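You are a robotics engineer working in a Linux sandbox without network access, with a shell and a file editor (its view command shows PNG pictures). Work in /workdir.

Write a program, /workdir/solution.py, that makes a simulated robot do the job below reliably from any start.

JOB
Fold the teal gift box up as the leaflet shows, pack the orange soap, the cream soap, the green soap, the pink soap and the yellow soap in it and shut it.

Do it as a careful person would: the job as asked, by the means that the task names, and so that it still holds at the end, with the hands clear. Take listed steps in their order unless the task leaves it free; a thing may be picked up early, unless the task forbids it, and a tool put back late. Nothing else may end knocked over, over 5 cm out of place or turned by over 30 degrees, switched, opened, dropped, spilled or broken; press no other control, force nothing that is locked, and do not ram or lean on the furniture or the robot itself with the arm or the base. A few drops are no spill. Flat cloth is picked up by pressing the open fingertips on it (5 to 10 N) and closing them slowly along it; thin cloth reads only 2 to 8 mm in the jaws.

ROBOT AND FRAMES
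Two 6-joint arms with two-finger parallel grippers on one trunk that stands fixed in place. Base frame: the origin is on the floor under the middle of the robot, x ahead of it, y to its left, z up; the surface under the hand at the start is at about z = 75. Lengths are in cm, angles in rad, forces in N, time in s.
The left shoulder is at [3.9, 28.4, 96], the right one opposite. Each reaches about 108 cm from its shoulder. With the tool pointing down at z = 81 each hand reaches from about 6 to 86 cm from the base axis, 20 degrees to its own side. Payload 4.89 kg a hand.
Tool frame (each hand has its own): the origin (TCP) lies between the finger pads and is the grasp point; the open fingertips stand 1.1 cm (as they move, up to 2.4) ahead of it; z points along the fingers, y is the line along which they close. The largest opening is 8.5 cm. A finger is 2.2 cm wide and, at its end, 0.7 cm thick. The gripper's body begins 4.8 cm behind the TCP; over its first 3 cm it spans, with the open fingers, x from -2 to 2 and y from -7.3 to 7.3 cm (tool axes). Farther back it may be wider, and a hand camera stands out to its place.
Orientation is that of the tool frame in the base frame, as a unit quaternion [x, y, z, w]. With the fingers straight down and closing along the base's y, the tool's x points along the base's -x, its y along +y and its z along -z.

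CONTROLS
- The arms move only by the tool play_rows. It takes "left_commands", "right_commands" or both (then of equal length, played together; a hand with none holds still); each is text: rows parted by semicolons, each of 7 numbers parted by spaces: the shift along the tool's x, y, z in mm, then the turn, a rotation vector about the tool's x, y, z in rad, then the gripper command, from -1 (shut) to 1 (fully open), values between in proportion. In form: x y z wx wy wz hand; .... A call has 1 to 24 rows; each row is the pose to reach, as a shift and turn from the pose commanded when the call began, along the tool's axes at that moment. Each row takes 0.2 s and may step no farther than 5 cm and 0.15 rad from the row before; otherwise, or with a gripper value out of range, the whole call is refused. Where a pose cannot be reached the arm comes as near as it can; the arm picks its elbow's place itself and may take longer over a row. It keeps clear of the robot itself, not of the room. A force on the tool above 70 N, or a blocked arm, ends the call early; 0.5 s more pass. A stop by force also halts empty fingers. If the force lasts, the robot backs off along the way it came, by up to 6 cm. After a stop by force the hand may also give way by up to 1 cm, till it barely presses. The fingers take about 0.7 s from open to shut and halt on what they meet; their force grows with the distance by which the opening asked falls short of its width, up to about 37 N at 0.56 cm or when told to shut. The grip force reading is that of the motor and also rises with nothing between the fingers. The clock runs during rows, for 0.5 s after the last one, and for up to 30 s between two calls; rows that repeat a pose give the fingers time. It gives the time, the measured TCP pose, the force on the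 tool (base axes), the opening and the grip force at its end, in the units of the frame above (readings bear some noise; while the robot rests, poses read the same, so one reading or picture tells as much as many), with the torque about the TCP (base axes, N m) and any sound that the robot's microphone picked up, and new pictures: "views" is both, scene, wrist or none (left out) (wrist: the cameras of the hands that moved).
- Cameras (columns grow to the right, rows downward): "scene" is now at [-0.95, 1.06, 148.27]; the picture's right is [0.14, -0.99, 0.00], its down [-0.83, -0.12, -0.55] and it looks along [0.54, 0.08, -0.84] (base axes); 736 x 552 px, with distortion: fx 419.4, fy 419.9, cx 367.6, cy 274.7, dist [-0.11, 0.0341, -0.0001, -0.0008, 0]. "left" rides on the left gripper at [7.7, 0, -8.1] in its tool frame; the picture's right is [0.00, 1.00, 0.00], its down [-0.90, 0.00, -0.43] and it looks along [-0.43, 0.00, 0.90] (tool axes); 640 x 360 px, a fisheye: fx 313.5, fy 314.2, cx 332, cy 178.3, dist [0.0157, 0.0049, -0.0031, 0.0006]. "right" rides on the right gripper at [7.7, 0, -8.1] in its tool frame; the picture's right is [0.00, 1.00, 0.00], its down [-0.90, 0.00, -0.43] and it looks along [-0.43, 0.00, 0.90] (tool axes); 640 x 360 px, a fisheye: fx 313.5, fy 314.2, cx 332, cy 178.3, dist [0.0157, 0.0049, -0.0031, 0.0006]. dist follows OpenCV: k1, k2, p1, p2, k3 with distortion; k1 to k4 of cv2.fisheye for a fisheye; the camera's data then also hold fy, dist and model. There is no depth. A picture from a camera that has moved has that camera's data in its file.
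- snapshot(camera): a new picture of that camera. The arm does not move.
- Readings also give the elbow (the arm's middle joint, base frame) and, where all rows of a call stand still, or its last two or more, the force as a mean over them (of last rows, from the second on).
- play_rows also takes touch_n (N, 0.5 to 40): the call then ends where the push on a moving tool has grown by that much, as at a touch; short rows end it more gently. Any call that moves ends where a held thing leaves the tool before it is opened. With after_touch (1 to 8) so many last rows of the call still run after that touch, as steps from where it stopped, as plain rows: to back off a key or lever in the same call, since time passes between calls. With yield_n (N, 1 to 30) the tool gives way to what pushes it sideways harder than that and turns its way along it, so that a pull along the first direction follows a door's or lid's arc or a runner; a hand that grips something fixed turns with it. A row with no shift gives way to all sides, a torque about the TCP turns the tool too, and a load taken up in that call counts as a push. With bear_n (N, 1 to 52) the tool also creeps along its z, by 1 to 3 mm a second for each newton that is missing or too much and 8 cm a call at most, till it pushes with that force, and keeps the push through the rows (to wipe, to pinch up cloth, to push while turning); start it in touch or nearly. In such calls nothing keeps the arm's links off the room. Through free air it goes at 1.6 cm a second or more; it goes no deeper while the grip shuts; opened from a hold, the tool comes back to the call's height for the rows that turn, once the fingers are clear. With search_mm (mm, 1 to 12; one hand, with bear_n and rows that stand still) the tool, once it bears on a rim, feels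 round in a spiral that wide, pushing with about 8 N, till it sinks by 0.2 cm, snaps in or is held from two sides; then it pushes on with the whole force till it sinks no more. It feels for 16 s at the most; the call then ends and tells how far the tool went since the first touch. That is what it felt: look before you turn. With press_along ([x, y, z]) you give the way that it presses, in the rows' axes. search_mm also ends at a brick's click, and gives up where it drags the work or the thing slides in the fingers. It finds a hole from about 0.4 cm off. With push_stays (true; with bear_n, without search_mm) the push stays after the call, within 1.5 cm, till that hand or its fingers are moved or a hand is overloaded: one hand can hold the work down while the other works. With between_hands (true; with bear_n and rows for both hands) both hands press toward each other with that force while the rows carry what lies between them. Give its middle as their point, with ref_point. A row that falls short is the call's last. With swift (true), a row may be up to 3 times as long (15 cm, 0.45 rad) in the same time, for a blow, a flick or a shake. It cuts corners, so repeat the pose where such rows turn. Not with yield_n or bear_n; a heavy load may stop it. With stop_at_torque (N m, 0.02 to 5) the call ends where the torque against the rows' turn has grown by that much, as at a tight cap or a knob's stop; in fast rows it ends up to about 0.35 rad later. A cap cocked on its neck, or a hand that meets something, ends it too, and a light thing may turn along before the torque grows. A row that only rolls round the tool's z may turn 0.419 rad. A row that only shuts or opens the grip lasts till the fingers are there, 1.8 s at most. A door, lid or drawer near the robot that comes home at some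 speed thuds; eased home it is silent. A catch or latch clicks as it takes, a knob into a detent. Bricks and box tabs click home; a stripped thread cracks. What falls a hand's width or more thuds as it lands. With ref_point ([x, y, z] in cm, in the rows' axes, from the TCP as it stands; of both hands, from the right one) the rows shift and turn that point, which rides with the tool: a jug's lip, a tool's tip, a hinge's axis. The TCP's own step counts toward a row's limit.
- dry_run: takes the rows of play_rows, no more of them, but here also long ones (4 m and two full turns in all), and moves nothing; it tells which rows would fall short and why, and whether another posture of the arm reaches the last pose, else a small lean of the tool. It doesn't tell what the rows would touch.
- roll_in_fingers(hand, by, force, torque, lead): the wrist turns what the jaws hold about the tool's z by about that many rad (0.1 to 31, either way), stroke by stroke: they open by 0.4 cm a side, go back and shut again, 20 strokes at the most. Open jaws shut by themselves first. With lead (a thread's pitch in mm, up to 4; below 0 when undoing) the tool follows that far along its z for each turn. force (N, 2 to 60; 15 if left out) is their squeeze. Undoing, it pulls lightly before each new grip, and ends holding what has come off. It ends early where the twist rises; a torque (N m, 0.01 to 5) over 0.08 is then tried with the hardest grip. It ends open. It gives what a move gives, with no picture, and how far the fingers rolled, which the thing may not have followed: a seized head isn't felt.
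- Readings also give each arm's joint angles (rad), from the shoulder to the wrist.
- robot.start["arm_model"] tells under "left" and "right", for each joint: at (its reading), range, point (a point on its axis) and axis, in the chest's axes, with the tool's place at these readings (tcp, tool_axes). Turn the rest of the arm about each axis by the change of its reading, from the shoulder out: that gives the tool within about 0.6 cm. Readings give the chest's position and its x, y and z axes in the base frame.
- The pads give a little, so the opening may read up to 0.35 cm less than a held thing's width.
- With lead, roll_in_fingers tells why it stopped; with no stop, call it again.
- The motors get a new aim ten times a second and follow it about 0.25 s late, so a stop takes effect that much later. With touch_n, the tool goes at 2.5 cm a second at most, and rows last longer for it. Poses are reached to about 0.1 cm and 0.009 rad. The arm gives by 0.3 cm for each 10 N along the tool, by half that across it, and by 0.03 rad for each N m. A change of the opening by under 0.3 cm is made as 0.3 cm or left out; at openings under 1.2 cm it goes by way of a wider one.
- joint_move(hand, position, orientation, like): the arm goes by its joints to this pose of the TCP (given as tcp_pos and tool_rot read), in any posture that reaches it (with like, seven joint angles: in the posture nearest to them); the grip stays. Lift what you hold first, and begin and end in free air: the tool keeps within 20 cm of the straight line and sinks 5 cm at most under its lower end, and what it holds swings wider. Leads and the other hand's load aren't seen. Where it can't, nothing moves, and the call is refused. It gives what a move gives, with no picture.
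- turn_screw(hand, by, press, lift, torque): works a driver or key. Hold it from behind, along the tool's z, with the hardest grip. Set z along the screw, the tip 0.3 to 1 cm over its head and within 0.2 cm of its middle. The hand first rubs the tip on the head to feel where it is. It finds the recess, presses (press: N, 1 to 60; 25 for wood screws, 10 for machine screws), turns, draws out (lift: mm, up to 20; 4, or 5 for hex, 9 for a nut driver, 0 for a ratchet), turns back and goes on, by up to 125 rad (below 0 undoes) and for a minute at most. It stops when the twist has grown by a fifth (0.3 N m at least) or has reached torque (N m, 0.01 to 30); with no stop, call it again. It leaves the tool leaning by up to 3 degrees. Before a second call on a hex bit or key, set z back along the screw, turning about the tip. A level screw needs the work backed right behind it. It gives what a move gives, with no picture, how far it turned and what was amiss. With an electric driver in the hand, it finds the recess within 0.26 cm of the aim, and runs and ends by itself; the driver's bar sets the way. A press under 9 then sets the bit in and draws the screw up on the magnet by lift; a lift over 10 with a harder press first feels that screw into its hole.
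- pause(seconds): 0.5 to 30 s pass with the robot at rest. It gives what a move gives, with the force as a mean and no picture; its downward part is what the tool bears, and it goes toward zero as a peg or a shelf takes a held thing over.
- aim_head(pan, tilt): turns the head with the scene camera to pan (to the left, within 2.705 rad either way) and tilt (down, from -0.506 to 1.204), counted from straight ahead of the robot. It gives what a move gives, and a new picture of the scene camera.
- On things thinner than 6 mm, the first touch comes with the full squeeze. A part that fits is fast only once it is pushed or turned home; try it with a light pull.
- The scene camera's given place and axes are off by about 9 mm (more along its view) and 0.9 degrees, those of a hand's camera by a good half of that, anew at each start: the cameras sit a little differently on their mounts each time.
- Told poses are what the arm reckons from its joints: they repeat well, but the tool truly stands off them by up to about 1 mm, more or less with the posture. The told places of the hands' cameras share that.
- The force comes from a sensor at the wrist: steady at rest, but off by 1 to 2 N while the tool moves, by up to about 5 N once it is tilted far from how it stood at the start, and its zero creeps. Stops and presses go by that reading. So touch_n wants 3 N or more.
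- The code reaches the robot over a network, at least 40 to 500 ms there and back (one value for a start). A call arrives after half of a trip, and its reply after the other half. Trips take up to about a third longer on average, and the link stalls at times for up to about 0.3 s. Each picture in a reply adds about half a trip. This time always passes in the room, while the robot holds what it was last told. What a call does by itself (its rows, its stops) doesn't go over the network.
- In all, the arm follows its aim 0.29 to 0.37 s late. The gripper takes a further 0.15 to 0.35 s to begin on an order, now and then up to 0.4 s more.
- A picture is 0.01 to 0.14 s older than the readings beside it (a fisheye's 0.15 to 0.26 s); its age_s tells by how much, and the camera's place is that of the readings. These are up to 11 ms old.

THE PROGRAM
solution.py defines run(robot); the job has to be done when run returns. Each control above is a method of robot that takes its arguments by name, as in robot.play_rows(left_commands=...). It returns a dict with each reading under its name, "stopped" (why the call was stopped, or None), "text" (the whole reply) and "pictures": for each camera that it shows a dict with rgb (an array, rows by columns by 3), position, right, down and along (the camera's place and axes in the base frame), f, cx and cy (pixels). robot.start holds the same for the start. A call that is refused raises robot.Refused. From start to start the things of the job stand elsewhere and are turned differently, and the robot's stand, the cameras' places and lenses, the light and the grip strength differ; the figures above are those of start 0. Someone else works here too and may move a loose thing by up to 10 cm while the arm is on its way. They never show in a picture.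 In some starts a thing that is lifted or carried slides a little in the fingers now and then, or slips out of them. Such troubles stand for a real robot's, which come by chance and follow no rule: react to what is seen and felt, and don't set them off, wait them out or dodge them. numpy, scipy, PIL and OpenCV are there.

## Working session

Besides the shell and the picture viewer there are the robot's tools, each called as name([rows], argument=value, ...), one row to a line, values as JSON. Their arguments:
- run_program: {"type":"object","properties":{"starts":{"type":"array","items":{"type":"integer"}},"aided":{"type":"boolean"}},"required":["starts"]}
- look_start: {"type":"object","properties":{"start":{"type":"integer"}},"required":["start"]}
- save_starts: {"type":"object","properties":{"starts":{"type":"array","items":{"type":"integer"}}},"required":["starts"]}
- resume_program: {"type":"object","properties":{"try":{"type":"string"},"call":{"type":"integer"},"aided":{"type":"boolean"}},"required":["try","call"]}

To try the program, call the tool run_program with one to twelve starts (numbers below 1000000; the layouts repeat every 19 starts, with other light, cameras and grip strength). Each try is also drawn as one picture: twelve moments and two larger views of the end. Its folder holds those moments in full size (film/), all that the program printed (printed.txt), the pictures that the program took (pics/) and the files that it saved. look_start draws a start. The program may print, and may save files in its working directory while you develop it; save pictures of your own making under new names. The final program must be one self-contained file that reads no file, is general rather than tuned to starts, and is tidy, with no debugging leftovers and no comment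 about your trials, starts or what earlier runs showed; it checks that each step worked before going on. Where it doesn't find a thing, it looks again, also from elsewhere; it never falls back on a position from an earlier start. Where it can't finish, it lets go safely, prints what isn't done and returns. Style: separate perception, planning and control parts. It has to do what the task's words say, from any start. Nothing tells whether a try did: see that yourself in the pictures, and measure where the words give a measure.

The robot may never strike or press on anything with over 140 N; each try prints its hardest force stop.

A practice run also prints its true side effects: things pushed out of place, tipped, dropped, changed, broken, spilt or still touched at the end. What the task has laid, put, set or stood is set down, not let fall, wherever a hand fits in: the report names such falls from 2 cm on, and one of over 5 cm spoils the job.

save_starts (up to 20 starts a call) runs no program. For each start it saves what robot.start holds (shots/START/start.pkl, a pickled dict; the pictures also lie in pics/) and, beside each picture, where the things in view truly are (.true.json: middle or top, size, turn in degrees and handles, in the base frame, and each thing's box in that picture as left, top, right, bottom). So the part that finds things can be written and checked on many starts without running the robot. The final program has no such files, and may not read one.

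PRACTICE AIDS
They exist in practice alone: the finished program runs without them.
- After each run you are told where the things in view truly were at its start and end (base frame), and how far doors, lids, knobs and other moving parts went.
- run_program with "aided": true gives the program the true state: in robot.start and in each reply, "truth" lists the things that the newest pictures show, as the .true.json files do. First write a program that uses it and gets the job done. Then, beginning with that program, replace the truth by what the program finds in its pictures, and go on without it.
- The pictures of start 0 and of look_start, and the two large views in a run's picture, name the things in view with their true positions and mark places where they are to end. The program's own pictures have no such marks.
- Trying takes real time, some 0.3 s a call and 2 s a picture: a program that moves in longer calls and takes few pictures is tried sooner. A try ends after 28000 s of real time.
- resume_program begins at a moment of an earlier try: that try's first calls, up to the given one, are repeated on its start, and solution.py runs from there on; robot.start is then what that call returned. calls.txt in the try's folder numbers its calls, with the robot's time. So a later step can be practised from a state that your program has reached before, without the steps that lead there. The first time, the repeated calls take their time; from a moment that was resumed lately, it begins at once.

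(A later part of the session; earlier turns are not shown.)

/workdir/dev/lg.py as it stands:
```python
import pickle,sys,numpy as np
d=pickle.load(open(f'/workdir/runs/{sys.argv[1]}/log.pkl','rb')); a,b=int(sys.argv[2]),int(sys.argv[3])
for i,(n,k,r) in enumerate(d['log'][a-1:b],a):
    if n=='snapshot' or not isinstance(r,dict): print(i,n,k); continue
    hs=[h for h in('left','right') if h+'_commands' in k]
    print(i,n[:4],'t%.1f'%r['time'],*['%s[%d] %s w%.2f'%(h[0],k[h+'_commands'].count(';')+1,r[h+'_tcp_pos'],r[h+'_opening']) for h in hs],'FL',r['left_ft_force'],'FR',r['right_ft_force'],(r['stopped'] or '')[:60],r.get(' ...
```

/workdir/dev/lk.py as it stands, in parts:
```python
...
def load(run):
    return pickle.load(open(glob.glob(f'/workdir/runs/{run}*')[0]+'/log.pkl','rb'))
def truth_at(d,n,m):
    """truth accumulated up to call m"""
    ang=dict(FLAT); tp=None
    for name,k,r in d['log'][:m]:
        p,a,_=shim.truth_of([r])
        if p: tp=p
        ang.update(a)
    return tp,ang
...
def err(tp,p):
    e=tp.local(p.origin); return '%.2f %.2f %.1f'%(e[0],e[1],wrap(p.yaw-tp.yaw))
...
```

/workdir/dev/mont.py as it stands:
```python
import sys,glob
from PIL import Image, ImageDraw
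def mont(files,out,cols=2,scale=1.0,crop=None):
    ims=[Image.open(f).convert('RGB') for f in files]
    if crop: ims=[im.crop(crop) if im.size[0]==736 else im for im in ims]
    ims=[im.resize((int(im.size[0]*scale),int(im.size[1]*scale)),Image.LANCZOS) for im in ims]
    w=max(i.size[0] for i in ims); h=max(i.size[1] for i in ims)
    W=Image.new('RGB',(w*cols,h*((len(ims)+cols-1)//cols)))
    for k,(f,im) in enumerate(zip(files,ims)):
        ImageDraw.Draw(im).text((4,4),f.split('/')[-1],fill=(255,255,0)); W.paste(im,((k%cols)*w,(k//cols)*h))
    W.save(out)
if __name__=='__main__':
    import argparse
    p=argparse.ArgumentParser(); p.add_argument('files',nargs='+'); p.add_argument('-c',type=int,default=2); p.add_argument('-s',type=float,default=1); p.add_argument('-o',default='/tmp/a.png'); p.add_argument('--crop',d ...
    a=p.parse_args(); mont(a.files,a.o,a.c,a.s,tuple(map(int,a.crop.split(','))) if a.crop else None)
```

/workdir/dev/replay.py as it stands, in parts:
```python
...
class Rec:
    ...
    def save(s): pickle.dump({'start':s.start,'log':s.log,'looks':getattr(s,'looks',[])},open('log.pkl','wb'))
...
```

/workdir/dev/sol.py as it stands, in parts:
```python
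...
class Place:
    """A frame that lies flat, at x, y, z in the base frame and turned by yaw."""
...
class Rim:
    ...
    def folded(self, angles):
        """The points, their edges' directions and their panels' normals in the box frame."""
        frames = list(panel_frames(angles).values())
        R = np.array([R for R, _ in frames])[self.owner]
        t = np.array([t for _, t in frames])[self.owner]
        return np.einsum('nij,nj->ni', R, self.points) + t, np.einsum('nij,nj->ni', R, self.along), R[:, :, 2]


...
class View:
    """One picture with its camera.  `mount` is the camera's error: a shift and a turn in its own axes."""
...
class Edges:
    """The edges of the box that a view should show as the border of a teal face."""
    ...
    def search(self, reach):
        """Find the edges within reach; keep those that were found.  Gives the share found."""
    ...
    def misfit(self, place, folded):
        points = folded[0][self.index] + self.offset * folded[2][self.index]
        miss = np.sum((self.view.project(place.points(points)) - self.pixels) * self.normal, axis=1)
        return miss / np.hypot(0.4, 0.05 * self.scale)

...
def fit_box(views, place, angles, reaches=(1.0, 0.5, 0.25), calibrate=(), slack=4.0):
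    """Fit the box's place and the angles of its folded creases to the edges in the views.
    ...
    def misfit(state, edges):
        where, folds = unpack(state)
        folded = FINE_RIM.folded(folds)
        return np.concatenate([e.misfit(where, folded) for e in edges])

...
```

```bash
cd /workdir/dev; python3 lg.py 054_start0 1 24 | cut -c1-150; cat > t6.py <<'E'
from lk import *
d=load(sys.argv[1]); M=d['looks'][0]['mounts']
for cam in('left','right'):
  vs=[]
  for i,(n,k,r) in enumerate(d['log']):
    if n=='snapshot' and isinstance(r,dict) and k['camera']==cam:
        tp,ta=truth_at(d,i,i+1)
        if tp is None: continue
        vs.append((i+1,r['pictures'][cam],tp,ta))
  # per view free mount, with fixed truth
  for i,pic,tp,ta in vs[:6]:
    m=M[cam].copy(); v=View(cam,pic,m)
    for reach in(1,.5,.25,.25):
        e=Edges(v,tp,ta); e.search(reach); F=FINE_RIM.folded(ta)
        from scipy.optimize import least_squares
        def f(x): m[:]=x; return np.r_[e.misfit(tp,F)*.45,x/np.r_[[.5]*3,[.009]*3]]
        m[:]=least_squares(f,m.copy(),loss='cauchy',x_scale=np.r_[[.5]*3,[.009]*3]).x
    print(cam,i,np.round(m[:3],2),np.round(m[3:]*1000,1),'rms %.2f'%np.median(abs(e.misfit(tp,F))))
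E
python3 t6.py 054_start0
```

```text
1 play t1.2 l[2] [64.26, 19.59, 113.0] w8.51 FL [0.2, 0.6, -0.7] FR [0.1, 0.3, 0.2]  
2 play t2.6 r[3] [53.1, -34.05, 113.09] w8.51 FL [0.1, 0.2, -0.2] FR [0.1, 0.3, -0.4]  
3 play t5.8 l[12] [47.94, 47.98, 113.11] w4.51 FL [0.7, -0.1, -0.3] FR [0.4, 0.7, 0.0]  
4 play t8.0 r[7] [47.96, -47.95, 113.17] w4.51 FL [0.2, -0.1, 0.0] FR [0.1, 0.2, 0.3]  
5 aim_ t9.4 FL [0.2, -0.1, -0.1] FR [0.3, 0.4, 0.0]  
6 snapshot {'camera': 'scene'}
7 play t14.8 l[16] [43.59, 24.44, 80.35] w0.00 FL [0.3, 0.0, 0.5] FR [0.3, 0.4, 0.2]  
8 play t17.1 l[12] [43.65, 24.44, 77.64] w0.00 FL [0.5, -0.6, 0.9] FR [0.2, 0.2, 0.0] stopped in row 8 (left hand): the force on the tool changed  
9 play t19.4 l[7] [35.45, 25.41, 91.25] w8.00 FL [0.3, 0.0, -0.3] FR [-0.4, 0.2, 0.0]  
10 snapshot {'camera': 'left'}
11 play t21.9 l[7] [35.41, 25.41, 105.19] w8.00 FL [0.1, 0.3, -0.5] FR [0.3, -0.3, -0.1]  
12 snapshot {'camera': 'left'}
13 play t26.1 l[15] [43.47, 32.41, 105.21] w8.00 FL [0.3, -0.1, 0.1] FR [0.1, 0.0, -0.3]  
14 snapshot {'camera': 'left'}
15 play t30.4 l[16] [48.0, 48.02, 113.11] w4.48 FL [0.1, -0.5, 0.2] FR [-0.1, 0.2, 0.3]  
16 play t36.0 r[24] [35.49, 25.48, 91.11] w8.00 FL [0.4, -0.5, 0.6] FR [0.5, 0.3, 0.4]  
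17 play t37.0 r[1] [35.49, 25.48, 91.14] w8.03 FL [-0.1, -0.2, 0.9] FR [0.3, 0.1, 0.2]  
18 snapshot {'camera': 'right'}
19 play t39.6 r[7] [35.5, 25.47, 105.19] w8.03 FL [0.1, 0.1, 0.0] FR [0.0, 0.0, -0.3]  
20 snapshot {'camera': 'right'}
21 play t43.8 r[15] [43.48, 18.46, 105.13] w8.03 FL [-0.1, -0.2, -0.1] FR [-0.2, 0.3, 0.3]  
22 snapshot {'camera': 'right'}
23 play t49.2 r[21] [47.93, -48.01, 113.14] w4.51 FL [0.0, -0.6, 0.1] FR [0.0, 0.4, -0.3]  
24 snapshot {'camera': 'scene'}
left 10 [0.69 0.24 0.23] [-0.7 -4.2 -8.8] rms 0.71
left 12 [0.77 0.16 0.23] [-2.  -4.3 -9.7] rms 0.77
left 14 [ 0.19 -0.21  0.1 ] [-0.4  5.7 -7.4] rms 0.72
left 32 [0.08 0.55 0.18] [ 7.   1.7 -6.5] rms 0.62
left 46 [0.08 0.42 0.23] [ 5.7  1.4 -9.7] rms 0.62
left 54 [0.09 0.17 0.31] [  1.7  -1.3 -13. ] rms 1.15
right 18 [ 0.25 -0.24 -0.22] [-6.3 -6.1  5.9] rms 0.70
right 20 [ 0.36 -0.37 -0.25] [-9.2 -6.9  5.2] rms 0.73
right 22 [ 0.11  0.13 -0.15] [-1.  -2.9  5.5] rms 0.64
right 33 [-0.39 -0.14 -0.28] [-2.2  3.5  5.1] rms 0.57
right 47 [-0.35 -0.11 -0.27] [-1.1  4.6  3.9] rms 0.65
right 55 [-0.3  -0.15 -0.27] [-2.2  3.3  4.8] rms 0.53
```

```bash
cd /workdir/dev; cat > t7.py <<'E'
from lk import *
d=load(sys.argv[1]); M={k:v.copy() for k,v in d['looks'][0]['mounts'].items()}
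idx=list(map(int,sys.argv[2:]))
vs=[View(d['log'][i-1][1]['camera'],d['log'][i-1][2]['pictures'][d['log'][i-1][1]['camera']],M[d['log'][i-1][1]['camera']]) for i in idx]
tp,ta=truth_at(d,0,idx[0])
p=Place(*d['looks'][0]['place'])
s=fit_box(vs,p,FLAT,(1,1,.6,.6,.4,.4,.25,.25),calibrate=sorted({v.camera for v in vs}))
print(err(tp,s.place),s.support,{k:(np.round(m[:3],2),np.round(m[3:]*1000,1)) for k,m in M.items()})
for i,v in zip(idx,vs):
    q=fit_box([v],s.place,FLAT,(1,.5,.25)); print(i,v.camera,err(s.place,q.place),'%.2f'%q.support)
E
python3 t7.py 054_start0 10 12 14 32 18 20 22 33; python3 t7.py 054_start0 10 12 14 32;python3 t7.py 054_start0 10 12 14; python3 - <<'E'
import pickle,numpy as np
d=pickle.load(open('/workdir/runs/054_start0/log.pkl','rb'))
for i in(9,10,13,14,31,32):
    r=d['log'][i-1][2]; print(i,{k:v for k,v in r.items() if k in('time','left_tcp_pos','left_tool_rot')}, [ (t['centre'],t['yaw']) for t in r.get('truth',[]) if t['name']=='teal gift box'], {k:np.round(v,4) for k,v in r['pictures'].get('left',{}).items() if k in('position','right','along')})
E
```

```text
-0.14 -0.06 0.0 0.75254730713246 {'scene': (array([-0.32,  0.47,  0.32]), array([ 3.5,  1.5, -4.5])), 'left': (array([0.26, 0.31, 0.21]), array([ 4.1,  2. , -8.4])), 'right': (array([ 0.22, -0.36, -0.23]), array([-6.6, -4.9,  5.9]))}
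10 left 0.01 0.01 0.1 0.78
12 left -0.04 -0.03 -0.0 0.80
14 left -0.04 -0.29 0.1 0.83
32 left -0.04 -0.05 0.1 0.79
18 right 0.02 0.12 0.0 0.80
20 right 0.02 0.08 -0.0 0.82
22 right 0.07 -0.11 -0.2 0.80
33 right 0.26 -0.03 -0.1 0.74
-0.23 -0.21 0.1 0.7966101694915254 {'scene': (array([-0.32,  0.47,  0.32]), array([ 3.5,  1.5, -4.5])), 'left': (array([0.47, 0.08, 0.2 ]), array([  0.3,  -3.8, -10.6])), 'right': (array([ 0.21, -0.26, -0.2 ]), array([-6.2, -5.1,  3. ]))}
10 left 0.01 0.05 0.0 0.84
12 left -0.00 -0.01 -0.0 0.81
14 left -0.01 -0.08 -0.0 0.81
32 left 0.02 -0.03 0.1 0.70
-0.32 -0.24 -0.2 0.8133484162895928 {'scene': (array([-0.32,  0.47,  0.32]), array([ 3.5,  1.5, -4.5])), 'left': (array([0.45, 0.02, 0.17]), array([-0.3, -5.3, -5.4])), 'right': (array([ 0.21, -0.26, -0.2 ]), array([-6.2, -5.1,  3. ]))}
10 left 0.00 0.03 0.0 0.83
12 left 0.00 -0.03 -0.0 0.81
14 left 0.00 0.00 -0.0 0.81
9 {'time': 19.4, 'left_tcp_pos': [35.45, 25.41, 91.25], 'left_tool_rot': [0.0, 1.0, 0.0, 0.0]} [([44.2, 20.7, 75.2], 11.0)] {}
10 {} [([44.2, 20.7, 75.2], 11.0)] {'position': array([27.7 , 25.43, 99.34]), 'right': array([-3.e-04,  1.e+00, -5.e-04]), 'along': array([ 4.287e-01, -3.000e-04, -9.035e-01])}
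13 {'time': 26.1, 'left_tcp_pos': [43.47, 32.41, 105.21], 'left_tool_rot': [0.707, 0.707, 0.0, 0.0]} [([44.2, 20.7, 75.2], 11.0)] {}
14 {} [([44.2, 20.7, 75.2], 11.0)] {'position': array([ 43.42,  40.08, 113.32]), 'right': array([ 1.e+00,  5.e-04, -3.e-04]), 'along': array([-2.000e-04, -4.301e-01, -9.028e-01])}
31 {'time': 72.0, 'left_tcp_pos': [30.37, 17.92, 91.15], 'left_tool_rot': [0.773, -0.635, 0.002, -0.001]} [([44.2, 20.7, 75.1], 11.0)] {}
32 {} [([44.2, 20.7, 75.1], 11.0)] {'position': array([31.81, 10.4 , 99.23]), 'right': array([-0.9811, -0.1935, -0.0016]), 'along': array([-0.0815,  0.4209, -0.9035])}
```

```bash
cd /workdir/dev; cat > t8.py <<'E'
from lk import *
from scipy.optimize import least_squares
d=load(sys.argv[1]); M=d['looks'][0]['mounts']
class V2(View):
    off=np.zeros(3); tilt=np.zeros(3)
    @property
    def origin(s): return s.told_origin+s.told_axes@s.mount[:3]+s.off
    @property
    def axes(s): return Rotation.from_rotvec(s.tilt).as_matrix()@s.told_axes@Rotation.from_rotvec(s.mount[3:]).as_matrix()
for cam in('left','right'):
  vs=[]; m=M[cam].copy()
  for i,(n,k,r) in enumerate(d['log']):
    if n=='snapshot' and isinstance(r,dict) and k['camera']==cam and r['pictures'][cam]['position'][2]>90:
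        tp,ta=truth_at(d,i,i+1)
        if tp is None: continue
        v=V2(cam,dict(r['pictures'][cam]),m); s=fit_box([v],tp,ta,(1,.5,.25),slack=.1)
        e=Edges(v,s.place,ta); e.search(.25); vs.append((i+1,v,e,tp,FINE_RIM.folded(ta),v.data['f'],v.data['fy']))
  keys=sorted({(t[3].x,t[3].y,t[3].yaw) for t in vs})
  for name,sp in(('mount',[0,0,0]),('+f',[.02,0,0]),('+off',[0,.5,0]),('+tilt',[0,0,.01]),('all',[.02,.5,.01])):
    S=np.r_[[.5]*3,[.009]*3,sp[0],[sp[1]]*3,[sp[2]]*3,[.03,.03,.3]*len(keys)]
    def f(y):
        x=y*S; m[:]=x[:6]; o=[y]
        for i,v,e,tp,F,f0,f1 in vs:
            v.data['f']=f0*(1+x[6]); v.data['fy']=f1*(1+x[6]); v.off=x[7:10]; v.tilt=x[10:13]; q=x[13+3*keys.index((tp.x,tp.y,tp.yaw)):][:3]
            o.append(.45*e.misfit(Place(tp.x+q[0],tp.y+q[1],tp.yaw+q[2],75.),F))
        return np.concatenate(o)
    r=least_squares(f,np.zeros(len(S)),loss='soft_l1'); x=r.x*S
    print(cam,len(vs),name,'cost %.0f'%r.cost,np.round(x[:3],2),np.round(x[3:6]*1e3,1),'f %.4f'%x[6],np.round(x[7:10],2),np.round(x[10:13]*1e3,1))
E
python3 t8.py 054_start0; python3 t8.py 054_start12; python3 t8.py 054_start5
```

```text
left 8 mount cost 257 [0.37 0.17 0.17] [ 2.  -1.5 -8.9] f -0.0000 [-0.  0.  0.] [-0.  0. -0.]
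left 8 +f cost 245 [ 0.41  0.17 -0.23] [ 1.8 -2.6 -7.9] f 0.0097 [ 0.  0. -0.] [0. 0. 0.]
left 8 +off cost 231 [0.39 0.16 0.17] [ 1.8 -2.2 -7.8] f 0.0000 [ 0.24  0.13 -0.  ] [ 0. -0.  0.]
left 8 +tilt cost 249 [0.31 0.21 0.21] [ 3.5 -2.4 -3.9] f 0.0000 [-0.  0. -0.] [-0.9 -3.3  3.4]
left 8 all cost 215 [ 0.42  0.11 -0.04] [ 2.2 -4.4 -3.5] f 0.0091 [0.21 0.18 0.16] [-1.6 -1.3  2.1]
right 5 mount cost 144 [ 0.07 -0.16 -0.21] [-5.5 -2.9  4.4] f -0.0000 [-0.  0.  0.] [ 0. -0. -0.]
right 5 +f cost 140 [ 0.03 -0.16 -0.48] [-5.6 -2.1  3.7] f 0.0065 [0. 0. 0.] [ 0.  0. -0.]
right 5 +off cost 143 [ 0.07 -0.17 -0.15] [-5.3 -3.2  5. ] f -0.0000 [-0.04 -0.02  0.06] [0. 0. 0.]
right 5 +tilt cost 143 [ 0.   -0.17 -0.22] [-5.9 -0.9  3.9] f 0.0000 [-0.  0.  0.] [-1.8  0.2 -1.9]
right 5 all cost 138 [ 0.07 -0.13 -0.25] [-3.6 -2.5  2.8] f 0.0057 [-0.15 -0.03  0.16] [ 0.5 -2.1 -1.9]
left 7 mount cost 222 [-0.12  0.06  0.58] [3.5 2.  4.1] f -0.0000 [-0.  0.  0.] [ 0. -0.  0.]
left 7 +f cost 215 [-0.08 -0.01  0.23] [1.5 1.1 3.7] f 0.0086 [-0.  0. -0.] [-0. -0.  0.]
left 7 +off cost 214 [-0.23  0.16  0.42] [3.5 3.8 1.6] f -0.0000 [-0.06  0.12 -0.18] [-0.  0. -0.]
left 7 +tilt cost 208 [-0.12  0.01  0.54] [1.6 1.8 0.8] f 0.0000 [ 0.  0. -0.] [2.7 1.8 0.3]
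left 7 all cost 202 [-0.09 -0.14  0.11] [-3.1  1.3  0.7] f 0.0065 [ 0.19 -0.01 -0.12] [2.4 5.1 0.2]
right 7 mount cost 169 [-0.33  0.29 -1.  ] [ 2.8 13.4 -5.2] f -0.0000 [-0. -0.  0.] [-0. -0.  0.]
right 7 +f cost 168 [-0.32  0.27 -1.16] [ 2.2 13.2 -5.1] f 0.0038 [-0. -0.  0.] [0. 0. 0.]
right 7 +off cost 160 [-0.29  0.09 -0.58] [ 2.8 13.1 -5.7] f -0.0000 [ 0.04 -0.12  0.48] [ 0. -0.  0.]
right 7 +tilt cost 164 [-0.32  0.3  -1.04] [ 2.5 11.6  0. ] f -0.0000 [-0.  0. -0.] [-2.5  1.   3.2]
right 7 all cost 152 [-0.34 -0.07 -0.9 ] [-1.2 11.9 -1.6] f 0.0047 [ 0.27 -0.1   0.45] [-0.6  4.5  5.3]Traceback (most recent call last):
  File "/workdir/dev/t8.py", line 3, in <module>
    d=load(sys.argv[1]); M=d['looks'][0]['mounts']
                           ~~~~~~~~~~^^^
IndexError: list index out of range
```

```bash
cd /workdir/dev; cat seq7.py; sed -n 1,131p exp2.py | cut -c1-220 | head -140
```

```text
import sys; sys.path.insert(0,'/workdir/dev')
from exp2 import *
from replay import Rec
def run(robot):
    robot=Rec(robot)
    try: main(robot)
    except SystemExit: pass
    finally: robot.save()
def main(robot):
    x=X(robot); c=x.c
    go(c,'left',x.pose((-14,0,15),-V,g=4.5)); go(c,'right',x.pose((8,0,15),U))
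    x.hold('right',3,0,U,U,20); x.brace('right',(5,0,0))
    x.fold2('left',(-10.65,0),-U,-V,4.8,153); x.up('left'); x.st('LS',['left'],True)
    x.up('right'); go(c,'right',x.pose((15,0,12),-V,g=4.5))
    x.hold('left',-3,0,-U,-U,20); x.brace('left',(-5,0,0))
    x.fold2('right',(10.65,0),U,-V,4.8,153); x.up('right'); x.st('RS',['right'],True)
    go(c,'right',x.pose((15,-5,10),U))
    x.ear('right',1,-1,152); x.ear('right',1,1,152); x.st('ears',['right'],True)
    x.up('left'); go(c,'left',x.pose((-15,0,12),-U))
    x.hold('right',3,0,U,U,20)
    x.ear('left',-1,-1,152); x.ear('left',-1,1,152); x.st('ears',['left','scene'])
    x.up('right'); go(c,'right',x.pose((6,-12,14),U,g=4.5))
    aw=unit((-1,1,0)); x.hold('left',-3,3,aw,aw,20); x.brace('left',(0,5,0))
    h='right'; H=(0,-8.15); d=-V; g=3.2
    x.lift(h,(0,-13.25),d,U,4.9,force=14,to=60,high=12); x.st('FW1',['right'],True)
    x.wedge(h,H,d,U,10,g,.5)
    go(c,h,*[x.face(H,d,U,a,8.3,g) for a in np.linspace(10,85,12)],step=1.2); x.f('up'); x.st('FW2',['right'],True)
    go(c,h,*[x.face(H,d,U,a,8.3,g) for a in np.linspace(85,20,8)],x.face(H,d,U,20,13,g)); x.st('FW3',['right'],True)
    def back(v,z,lean): # inner back corner of shut fingers
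        p,R,g=x.pad(np.array([0,v,z]),d,U,lean,0.); return p+x.b.R@(d*cs(lean)[0]-Z*cs(lean)[1])*.72,R,g
    def inner(v,z,g,lean=0): return x.pad(np.array([0,v,z]),V,U,-lean,g)
    go(c,h,*[back(-20,4,25)]*4,back(-17,2,25),step=1)
    go(c,h,*[back(-8.15-7.6*cs(a)[0]-.15,.15+7.6*cs(a)[1],25) for a in np.linspace(20,88,10)],step=1.2); x.f('up'); x.st('FW2',['right'],True)
    def over(a,r): return -8.0+r*cs(a)[1]-.3*cs(a)[0],5.0+r*cs(a)[0]+.3*cs(a)[1]
    go(c,h,*[back(*over(a,np.interp(a,[0,50],[2.9,4.0])),np.interp(a,[0,75],[25,11])) for a in np.linspace(10,75,8)]); x.f('over'); x.st('FW3',['right'],True)
    rows=[]
    for w in np.linspace(.6,4.8,8): rows+=[inner(*over(75,3.5),w,11)]*2
    go(c,h,*rows); x.f('open'); x.st('FW4',['right'],True)
    for a in (90,105,120,135,150):
        v=-7.5+3.3*cs(a)[1]-.15*cs(a)[0]; z=4.95+3.3*cs(a)[0]+.15*cs(a)[1]; w=v+8.3+np.interp(a,[90,135,180],[.4,0,-.3]); ln=np.interp(a,[90,150],[11,0])
        go(c,h,*[inner(v,z,w,ln)]*4); x.f('roll %d w %.2f'%(a,c.last['right_opening'])); x.st('',['right'],True)
        if x.F(h)[2]>30: raise SystemExit
    def mid(v,z,g): return x.pose((0,v,z),U,g=g)
    for v,z,w in ((-7.0,1.4,2.6),(-7.0,.6,2.6),(-7.3,.6,2.0),(-7.5,.7,1.6),(-7.7,.9,1.2),(-7.8,1.1,.8),(-7.8,1.1,0)):
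        go(c,h,*[mid(v,z,w)]*4); x.f('pinch %.1f w %.2f %.0f'%(w,c.last['right_opening'],c.last['right_grip_force'])); x.st('',['right'],True)
    r=robot.pause(seconds=3); print(r.get('heard'),r['right_opening']); x.st('wait',['right'],True)
    go(c,h,*[mid(-7.8,1.2,3)]*4); x.f('open'); x.up(h,8); x.f('up'); x.st('end',['right'])
    go(c,h,*[mid(-7.4,8,0)]*4,mid(-7.4,5.8,0))
    for z in (5.2,5.0,4.8,4.6,4.4):
        go(c,h,mid(-7.4,z,0),mid(-7.4,z,0)); x.f('press %.1f'%z); x.st('',['right'],True)
    x.up(h,5); x.f('up'); x.st('end',['right'])
    go(c,'right',x.pose((14,0,14),U)); x.up('left',12); go(c,'left',x.pose((-15,10,14),-U))
    x.hold('right',3,0,U,U,20); x.brace('right',(0,0,0))
    x.ear2('left',-1,1,152); x.st('ear',['left'])
    x.lift=x.lift3; c.strict=1
    x.ear2('left',-1,1,156,dwell=14,a0=40); x.st('ear',['left']); x.up('right',12)
    go(c,'right',x.pose((15,8,14),U))
    x.hold('left',-3,0,-U,-U,20,high=12); x.brace('left',(0,0,0))
    x.ear2('right',1,1,156,dwell=14,a0=40); x.st('ear',['right']); x.up('left',12); x.up('right',4)
    go(c,'left',x.pose((-14,22,15),-V,g=4.5)); x.hold('right',3,22,U,U,20,high=12); x.brace('right',(5,0,0))
    x.fold2('left',(-10.2,22.3),-U,-V,3.85,100,dwell=.5); x.up('left'); x.st('LW',['left'],True)
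    x.up('right'); go(c,'right',x.pose((15,22,12),-V,g=4.5))
    x.hold('left',-3,22,-U,-U,20); x.brace('left',(-5,0,0))
    x.fold2('right',(10.2,22.3),U,-V,3.85,100,dwell=.5); x.up('right'); x.st('RW',['right'],True)
    x.up('left'); go(c,'right',x.pose((4,32,12),U,g=4.5))
    aw=unit((-1,-1,0)); x.hold('left',-4,20,aw,aw,25); x.brace('left',(0,-5,0))
    x.fold2('right',(3,28.3),V,U,3.9,150,dwell=6); x.up('right'); x.up('left',12); x.st('FLAP',['right','scene'])
    h='right'
    go(c,'left',x.pose((-12,6,16),unit((-1,-1,0)))); aw=unit((-1,-.3,0)); x.hold('left',-3,0,aw,aw,22,high=12); x.brace('left',(0,0,0))
    def lidp(a,r,n):
        co,si=cs(a); return np.array([3,8.15+r*co-n*si,.15+r*si+n*co])
    def flap(a,g,n=1.6,ln=None):
        ln=a if ln is None else ln
        return x.pose(lidp(a,20.2,n),U,-Z*cs(ln)[0]+V*cs(ln)[1],g)
    go(c,h,x.pose((3,28,12),U,g=3),flap(0,3,5,ln=-8),flap(0,3,ln=-8)); go(c,h,flap(0,0,ln=-8)); x.f('pinch %.2f'%c.last['right_opening'])
    go(c,h,*[flap(a,0,ln=a*1.1-8) for a in (*range(5,56,5),50,45,40,35,30)],step=1.5); x.f('back')
    go(c,h,flap(30,4,ln=25)); go(c,h,flap(30,4,9,ln=25)); x.st('free',['right','left','scene'],True)
    def behind(v,z,lean,up=0.,u=3):
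        co,si=cs(lean); zz=-Z*co-V*si; xx=V*co-Z*si
        return x.pose(np.array([u,v,z])+xx*1.1+zz*up,V,zz,0.)
    def onlid(a,r): co,si=cs(a); return 8.15+r*co+.15*si,.15+r*si-.15*co
    x.up(h,4); go(c,h,x.pose((3,28,18),V),behind(32,10,25),behind(30,2.5,30))
    go(c,h,*[behind(*onlid(a,20.2),30,2.5) for a in np.linspace(12,55,12)],step=2)
    go(c,h,*[behind(*onlid(a,np.interp(a,[60,88],[17.5,7])),30) for a in np.linspace(60,92,10)],step=2); x.f('92'); x.st('',['left','right'],True)
    # holder to the wall top; pre-fold the lid crease
    def stop(v,z): return x.pose((-3,v,z),-V,-Z*cs(8)[0]+V*cs(8)[1],5)
    go(c,h,*[behind(*onlid(a,np.interp(a,[60,88],[17.5,7])),30) for a in np.linspace(92,60,10)],*[behind(*onlid(a,20.2),30,2.5) for a in np.linspace(55,35,5)],step=2)
    x.up('left',10); x.st('',['left'])
    go(c,'left',x.pose((-3,-8,12),-V,g=5),stop(-7.9,10),stop(-7.9,6),step=3); go(c,'left',stop(-7.9,4.8),stop(-7.9,4.8),step=.4); x.f('stop')
    go(c,h,*[behind(*onlid(a,np.interp(a,[45,85],[20.2,16])),20,np.interp(a,[45,70],[2.5,0]),u=2) for a in np.linspace(40,85,10)],step=2)
    def shut(a,r=10,u=2):
        co,si=cs(a); return behind(8.15+r*co+.15*si,5+r*si-.15*co,np.interp(a,[90,130,180],[20,15,15]),u=u)
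    go(c,h,*[shut(a) for a in (95,105,112,112)],step=1.5); x.f('112'); x.st('',['left'],True)
    go(c,h,*[shut(a) for a in (105,95)],*[behind(*onlid(a,np.interp(a,[45,85],[20.2,16])),20,np.interp(a,[45,70],[2.5,0]),u=2) for a in np.linspace(85,38,6)],step=2); x.st('rest',['left','scene'],True)
    go(c,h,behind(28,12,15,u=18)); go(c,h,x.pose((20,16,18),V),x.pose((24,5,18),U)); x.up('left',6); go(c,'left',x.pose((-22,-4,16),-V))
    soaps={t['name']:t for t in robot.start['truth'] if t['name'].endswith('soap')}
    def down(p,yaw,g):
        R=rot(Z,rad(yaw))@np.diag([-1.,1,-1]); return np.array(p,float)+Z*tiplen(g),R,g
    for n,(u,v,long) in zip(('orange','cream','green','pink','yellow'),((-6.2,3.2,0),(0,3.2,0),(6.2,3.2,0),(-3.9,-2.8,1),(3.9,-2.8,1))):
        t=soaps[n+' soap']; w=6. if long else 4.2
        for k in range(5):
            px,py,_=t['centre']; yaw=(t['yaw']+90*long+90)%180-90
            go(c,h,down((px,py,88),yaw,w+1.6),down((px,py,81),yaw,w+1.6)); t2=[t for t in robot.snapshot(camera=h)['truth']+robot.snapshot(camera='scene')['truth'] if t['name']==n+' soap'][0]
            if t2['centre']==t['centre']: break
            print('moved',n); t=t2
        go(c,h,down((px,py,76.2),yaw,w+1.6),step=1.5)
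        p,R,_=down((px,py,76.2),yaw,w); go(c,h,(p,R,w-.4)); go(c,h,(p+Z*8,R,w-.4)); print(n,c.last['right_opening'])
        q=x.pose((u,v,.8),-V,g=w); go(c,h,x.pose((19,-5,9),-V,g=w)[:2]+(w-.4,),x.pose((u,-4,9),-V,g=w)[:2]+(w-.4,),(q[0]+Z*8,q[1],w-.4),(q[0]+Z*1,q[1],w-.4)); go(c,h,(q[0],q[1],w-.4),step=.5)
        go(c,h,(q[0],q[1],w+.7)); go(c,h,(q[0]+Z*8,q[1],w+.7),x.pose((u,-4,9),-V,g=w+.7),x.pose((19,-5,10),-V,g=w+.7))
    go(c,h,x.pose((22,-4,16),-V)); x.st('packed',['right','scene'])
    def vblock(sg,psi,th,gap=0.,lift=0.,w=4.5):
        be=min(90,47+(psi-55)*.85); H=np.array([0,8.15+4.85*cs(be)[0],.15+4.85*cs(be)[1]])
        l=V*cs(psi)[0]+Z*cs(psi)[1]; n=-V*cs(psi)[1]+Z*cs(psi)[0]
        e=sg*U*cs(th)[0]+n*cs(th)[1]; m=sg*U*cs(th)[1]-n*cs(th)[0]; d=2.7
        sB=np.interp(psi,[55,90],[13.5,12.5]); ds=np.interp(psi,[90,155],[0,2.2])*cs(th)[1]
        B=H+l*sB+sg*U*10.2+e*d; A=B-n*d*cs(th)[1]-l*ds; A=A-sg*U*math.sqrt(w*w-np.sum((A-B)**2))
        y=unit(B-A); z0=-Z-sg*U*.2-V*np.interp(psi,[55,85,110],[.62,.3,.1]); z=unit(z0-(z0@y)*y)
        xx=np.cross(y,z); xx=xx*np.sign(xx@(sg*U+V))
        def sup(side,dd): return max((side*y*(w/2+t)+xx*k)@dd for t in(0,.7) for k in(-1.1,1.1))
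        mid=(A+B)/2+xx*1.1
        p=mid+n*(n@A-.15-gap-sup(-1,n)-n@mid)
        p=p+sg*U*((-m@p)-(-m@B-.15-sup(1,-m)))/max(cs(th)[1],.7)*(th>30)
        return x.pose(p+Z*lift,-xx,z,w)
    def both(specs,**kw): return c.play({hh:chain(c,hh,[vblock(sg,*q) for q in specs],step=9,astep=9 if len(robot.log)<322 else .14) for hh,sg in(('left',-1),('right',1))},**kw)
    go(c,h,x.pose((22,0,18),-V,g=4.5),x.pose((20,22,17),-V,g=4.5),vblock(1,55,0,5.,1),vblock(1,55,0,4.))
    go(c,h,*[vblock(1,a,0) for a in range(55,91,5)]); x.f('90'); x.st('',['right','scene'])
    go(c,'left',x.pose((-22,0,22),-V,g=4.5),x.pose((-18,14,22),-V,g=4.5),vblock(-1,90,0,3.,5),vblock(-1,90,0,2.),vblock(-1,90,0)); go(c,h,vblock(1,90,0))
    both([(a,0) for a in range(93,121,3)]); x.f('120'); x.st('',['left','right'],True)
    for t0 in (0,30,60):
        both([(120+t/25,t) for t in range(t0+5,t0+36 if t0==60 else t0+31,5)]); x.f('squeezed'); x.st('',['left','right'],True)
    c.psi=124
    for a in (135,145,155):
        both([(a-k,95) for k in (9,6,3,0) if a-k>c.psi]); c.psi=a; x.f('%d'%a); x.st('',['left','right'],True)
        if max(np.linalg.norm(x.F(hh)) for hh in('left','right'))>15: return
    x.st('',['scene'],True)
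    both([(155,t) for t in range(90,-1,-5)]); x.f('released'); x.st('',['left','right'],True)
    go(c,'left',vblock(-1,155,0,1.),vblock(-1,155,0,2.,4),x.pose((-12,-12,17),-V,g=5),stop(-12,12),stop(-11,6),step=3); x.st('',['left','right'],True)
    go(c,'left',stop(-7.9,5.6),step=.8); go(c,'left',stop(-7.9,4.9),stop(-7.9,4.9),step=.4); x.f('guide'); x.st('',['left','right'],True)
    for a in (160,165,170,0,175,180,183,185):
        if a==0:
            go(c,'left',stop(-8.5,5.6),stop(-10,7),stop(-12,12),step=1); x.st('left off',['left','right'],True); continue
        go(c,h,vblock(1,a,0),vblock(1,a,0),step=1); x.f('%d'%a); x.st('',['left','right'],True)
        if np.linalg.norm(x.F(h))>15: break
    robot.pause(seconds=14)
    x.up(h,2); x.st('up',['left','right'],True); x.up(h,8); x.st('up',['left','right','scene'],True)
    robot.pause(seconds=20); x.st('later',['left','right','scene'],True)
from ctl import *
Z=np.array([0,0,1.]); U=np.array([1.,0,0]); V=np.array([0,1.,0])
rad=math.radians
def cs(a): return math.cos(rad(a)),math.sin(rad(a))
class X:
    def __init__(s,robot):
        s.robot=robot; s.c=Ctl(robot); s.ang={}; s.see(robot.start)
    def see(s,r,move=True):
        for t in r.get('truth',[]):
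            n=t['name']
            if n=='teal gift box': s.b=s.b if not move else Box(t['centre'][0],t['centre'][1],t['yaw']); s.bt=t
            elif n.startswith('teal') and 'now' in t: s.ang[SH[n[14:]]]=t['now']
    def st(s,tag,cams=('scene',),keep=False):
        b=s.b; s.ang={}
        for cam in cams: s.see(s.robot.snapshot(camera=cam))
        print('[%d] %s'%(len(s.robot.log),tag),s.bt['centre'],s.bt['yaw'],s.bt['tilt'],' '.join('%s=%g'%kv for kv in s.ang.items() if abs(kv[1])>1))
        if keep: s.b=b
    def F(s,h): return np.round(s.b.R.T@np.array(s.c.last[h+'_ft_force']),1)
    def f(s,tag):
        r=s.c.last; print('[%d]'%len(s.robot.log),tag,'L',s.F('left'),'R',s.F('right'),*[l[:150] for l in r['text'].split('\n') if (':' not in l[:40] and 'joints allow' not in l) or 'heard' in l])
    def pose(s,pt,x,z=-Z,g=0.,oy=0.):
        p,R,g=s.b.pose(pt,x,z,g); return p-R[:,1]*oy,R,g
    def pad(s,pt,d,x,tilt,g):
        """pad tip of the finger on side d at pt; hand leans toward d by tilt"""
        c,n=cs(tilt); z=-Z*c-d*n; y=np.cross(z,x)
        return s.pose(pt,x,z,g,np.sign(y@d)*g/2)
    def hold(s,h,u,v,x,away=None,lean=0,depth=1.3,high=9):
        c=s.c; z=-Z if away is None else -Z*cs(lean)[0]-np.array(away)*cs(lean)[1]
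        lift=1.1*cs(lean)[1]
        go(c,h,s.pose((u,v,high),x,z),s.pose((u,v,1.2+lift),x,z))
        go(c,h,s.pose((u,v,.3+lift-depth),x,z),step=.4); s.f('hold')
    def up(s,h,dz=8):
        p,R=s.c.cmd[h]; s.c.move(h,p+Z*dz)
    def lift(s,h,hinge,d,x,L,force=15,to=46,g=4.5,high=9):
        c=s.c; H=np.array([*hinge,.15])
        def edge(a,extra=0,dz=0):
            co,si=cs(a)
            return s.pad(H+d*((L+extra)*co+.15*si)+Z*((L+extra)*si-.15*co+dz+.07),d,x,6,g)
        p,R,_=edge(0,.7)
        go(c,h,(p+Z*high,R,g),(p+Z*1,R,g)); w0=c.last[h+'_opening']
        push=force/22
        go(c,h,edge(0,.7,-.05),edge(0,0,-.05),edge(0,-push,0),edge(0,-push,0),step=.3); s.f('push %.2f %.2f'%(w0,c.last[h+'_opening']))
        for k in range(3):
            F=s.F(h)@d
            if F>force-2: break
            push+=(force-F)/20; go(c,h,edge(0,-push,0),edge(0,-push,0)); s.f('more')
        step=math.degrees(.3/L)
        go(c,h,*[edge(a,-push) for a in np.arange(step,to,step)]); s.f('lifted')
        go(c,h,*[edge(a,-push) for a in np.linspace(to,to*.5,4)],edge(to*.5,1.2))
    def face(s,hinge,d,x,a,r,g=4.5,tilt=25):
        co,si=cs(a); H=np.array([*hinge,.15])
        return s.pad(H+d*(r*co+.15*si)+Z*(r*si-.15*co),d,x,tilt,g)
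    def fold(s,h,hinge,d,x,L,top,force=15,g=4.5):
        c=s.c; s.lift(h,hinge,d,x,L,force,g=g); r=L-1.0; H=np.array([*hinge,0])
        go(c,h,s.pad(H+d*(L+1.2)+Z*1.2,d,x,25,g),s.pad(H+d*(L+.6)+Z*.4,d,x,25,g),s.pad(H+d*(L-.7)+Z*.4,d,x,25,g),step=.7)
        go(c,h,*[s.face(hinge,d,x,a,r,g) for a in np.linspace(20,top,14)],step=1); s.f('folded')
        go(c,h,*[s.face(hinge,d,x,a,r,g) for a in np.linspace(top,62,8)])
    def ear(s,h,su,sv,top,r=4.0,z=1.6):
        c=s.c; H=np.array([su*10.65,sv*7.85,z]); e0=np.array([0,sv,0.]); e1=np.array([-su,0,0.])
        def at(a):
            al=e0*math.cos(rad(a))+e1*math.sin(rad(a)); n=e0*math.sin(rad(a))-e1*math.cos(rad(a))
            return s.pose(H+al*r+n*(.15+1.1*abs(n[0])+.75*abs(n[1])),(su,0,0))
        p,R,g=at(-50); go(c,h,(p+Z*6,R,g),(p,R,g))
        go(c,h,*[at(a) for a in np.linspace(-50,top,18)]); s.f('ear')
        go(c,h,*[at(a) for a in np.linspace(top,top-75,6)]); s.up(h,6)
    def lift2(s,h,hinge,d,x,L,force=15,to=46,g=4.5,high=9,name='FW',tilt=6,step=.6):
        c=s.c; H=np.array([*hinge,.15])
        def edge(a,extra=0,dz=0):
            co,si=cs(a)
            return s.pad(H+d*((L+extra)*co+.15*si)+Z*((L+extra)*si-.15*co+dz+.07),d,x,tilt,g)
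        p,R,_=edge(0,.7)
        if not s.robot.replaying() or 1:
            go(c,h,(p+Z*high,R,g),(p+Z*1,R,g)); w0=c.last[h+'_opening']
            push=force/22
            go(c,h,edge(0,.7,-.05),edge(0,0,-.05),edge(0,-push,0),edge(0,-push,0),step=.3); s.f('push %.2f %.2f'%(w0,c.last[h+'_opening']))
        for k in range(4):
            F=s.F(h)@d
            if F>force-2: break
            push+=(force-F)/20; go(c,h,edge(0,-push,0),edge(0,-push,0)); s.f('more')
        da=math.degrees(step/L)
        for a in np.arange(da,to+da/2,da):
            go(c,h,edge(a-da/2,-push),edge(a,-push)); co,si=cs(a); F=s.F(h); N=F@(d*co+Z*si); T=F@(d*si-Z*co)
            s.see(s.robot.snapshot(camera=h),False)
            print('a %.1f N %.1f T %.1f push %.2f'%(a,N,T,push),{k:s.ang.get(k) for k in name.split()},s.bt['centre'])
            if N<2: raise SystemExit
            push+=(force-N)/25
        go(c,h,*[edge(a,-push) for a in np.linspace(to,to*.5,4)],edge(to*.5,1.2))
    def brace(s,h,want):
        """want: sideways force on the tool, box axes"""
        for k in range(2):
            e=s.F(h)-np.array(want,float); e[2]=0
            if np.linalg.norm(e)<2.5: break
            p,R=s.c.cmd[h]; q=(p+s.b.R@e/22,R,s.c.grip[h]); go(s.c,h,q,q); s.f('brace')
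    def face2(s,hinge,d,x,a,r,g):
        return s.face(hinge,d,x,a,r,g,np.interp(a,[90,150],[25,0]))
    def wedge(s,h,hinge,d,x,L,g,z=.4):
        H=np.array([*hinge,0])
        go(s.c,h,s.pad(H+d*(L+1.2)+Z*1.2,d,x,25,g),s.pad(H+d*(L+.6)+Z*z,d,x,25,g),s.pad(H+d*(L-.7)+Z*z,d,x,25,g),step=.7)
    def fold2(s,h,hinge,d,x,L,top,dwell=14,g=3.2):
        c=s.c; s.lift(h,hinge,d,x,L); r=L-.9; s.wedge(h,hinge,d,x,L,g)
        go(c,h,*[s.face2(hinge,d,x,a,r,g) for a in np.linspace(20,top,14)],step=1); s.f('folded')
        s.robot.pause(seconds=dwell)
        go(c,h,*[s.face2(hinge,d,x,a,r,g) for a in np.linspace(top,70,8)])
    def ear2(s,h,su,sv,top,r=4.0,dwell=0,a0=-40):
        c=s.c; H=np.array([su*10.65,sv*7.85,0]); e0=np.array([0,sv,0.]); e1=np.array([-su,0,0.])
        def at(a):
            al=e0*cs(a)[0]+e1*cs(a)[1]; n=e0*cs(a)[1]-e1*cs(a)[0]
            ln=np.interp(a,[0,90],[.14,0])
            return s.pose(H+al*r+n*(.15+1.1*abs(n[0])+.75*abs(n[1]))+Z*np.interp(a,[0,110],[.7,2.2]),(su,0,0),-Z+e1*ln)
        p,R,g=at(a0); go(c,h,(p+Z*7,R,g),(p,R,g))
        go(c,h,*[at(a) for a in np.linspace(a0,top,18)],touch_n=6); s.f('ear')
        if dwell: s.robot.pause(seconds=dwell)
        go(c,h,*[at(a) for a in np.linspace(top,top-75,6)]); s.up(h,6)
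    def lift3(s,h,hinge,d,x,L,force=15,to=46,g=4.5,high=9):
        c=s.c; H=np.array([*hinge,.15]); z0=0
        def edge(a,extra=0,dz=0):
            co,si=cs(a)
            return s.pad(H+d*((L+extra)*co+.15*si)+Z*((L+extra)*si-.15*co+dz+z0+.07),d,x,6,g)
        p,R,_=edge(0,.9)
        go(c,h,(p+Z*high,R,g),(p+Z*1,R,g),edge(0,.9,.4),edge(0,.9,.4)); F0=s.F(h)
        z0=-.15; go(c,h,edge(0,.9),edge(0,.9),step=.3); Fz=s.F(h)[2]-F0[2]; s.f('table')
        z0+=(Fz-3)/25
        push=force/22
        go(c,h,edge(0,.9),edge(0,0),edge(0,-push,0),edge(0,-push,0),step=.3); s.f('push z0 %.2f'%z0)
        for k in range(3):
            F=s.F(h)@d
            if F>force-2: break
            push+=(force-F)/20; go(c,h,edge(0,-push,0),edge(0,-push,0)); s.f('more')
        step=math.degrees(.3/L)
        go(c,h,*[edge(a,-push) for a in np.arange(step,to,step)]); s.f('lifted')
        go(c,h,*[edge(a,-push) for a in np.linspace(to,to*.5,4)],edge(to*.5,1.2))
```

```bash
cd /workdir; ls start0 start0/pics shots | head -50; ls runs/054_start12/pics | head -80 | tr '\n' ' '; python3 dev/mont.py runs/054_start12/film.png -c 1 -s 0.8
```

```text
shots:
0
1
10
11
12
13
14
15
16
17
18
2
3
4
5
6
7
8
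9

start0:
pics

start0/pics:
000_left.json
000_left.png
000_right.json
000_right.png
000_scene.json
000_scene.png
000_left.json 000_left.png 000_right.json 000_right.png 000_scene.json 000_scene.png 006_scene.json 006_scene.png 007_scene.json 007_scene.png 012_left.json 012_left.png 015_left.json 015_left.png 017_left.json 017_left.png 022_right.json 022_right.png 024_right.json 024_right.png 027_right.json 027_right.png 029_scene.json 029_scene.png 038_left.json 038_left.png 039_scene.json 039_scene.png 046_left.json 046_left.png 047_right.json 047_right.png 064_left.json 064_left.png 065_right.json 065_right.png 069_right.json 069_right.png 078_right.json 078_right.png 086_left.json 086_left.png 087_right.json 087_right.png 103_left.json 103_left.png 104_right.json 104_right.png 113_left.json 113_left.png 114_right.json 114_right.png 
```

```bash
cd /workdir; ls pics | head -30; ls /tmp/*.png | head -30; python3 - <<'E'
from PIL import Image
im=Image.open('/workdir/runs/054_start12/pics/029_scene.png'); print(im.size); im.save('/tmp/a.png')
E
```

```text
/tmp/a.png
/tmp/m0.png
/tmp/m1.png
/tmp/m2.png
(736, 552)
```

View /tmp/a.png

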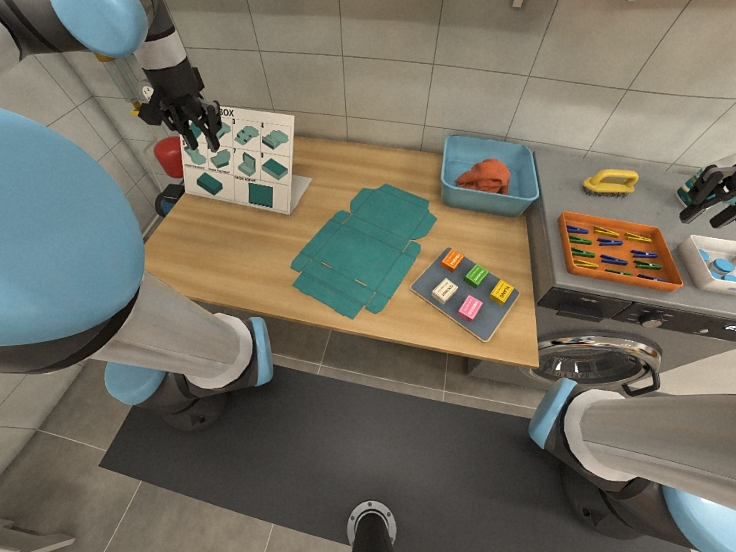

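```bash
cd /workdir; ls runs | head -8; ls runs/001*/pics runs/002*/pics | grep png | head -40 | tr '\n' ' '; ls pics -la | head; python3 - <<'E'
from PIL import Image
im=Image.open('/workdir/shots/0/pics/000_scene.png').crop((100,35,310,195)).resize((1260,960),Image.LANCZOS); im.save('/tmp/a.png')
E
python3 dev/mont.py runs/001*/pics/*.png -c 5 -s 0.4 -o /tmp/m0.png
```

```text
002_start17
003_start17
004_start17
005_start17
006_start17
007_start17
008_start17
009_start17
000_left.png 000_right.png 000_scene.png 001_left.png 002_left.png 003_left.png 005_left.png 006_left.png 007_left.png 009_left.png total 8
drwxr-xr-x 2 agent agent 4096 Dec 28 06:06 .
drwxr-xr-x 8 agent agent 4096 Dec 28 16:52 ..ls: cannot access 'runs/001*/pics': No such file or directory
Traceback (most recent call last):
  File "/workdir/dev/mont.py", line 15, in <module>
    a=p.parse_args(); mont(a.files,a.o,a.c,a.s,tuple(map(int,a.crop.split(','))) if a.crop else None)
                      ~~~~^^^^^^^^^^^^^^^^^^^^^^^^^^^^^^^^^^^^^^^^^^^^^^^^^^^^^^^^^^^^^^^^^^^^^^^^^^^
  File "/workdir/dev/mont.py", line 4, in mont
    ims=[Image.open(f).convert('RGB') for f in files]
         ~~~~~~~~~~^^^
FileNotFoundError: [Errno 2] No such file or directory: 'runs/001*/pics/*.png'
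```

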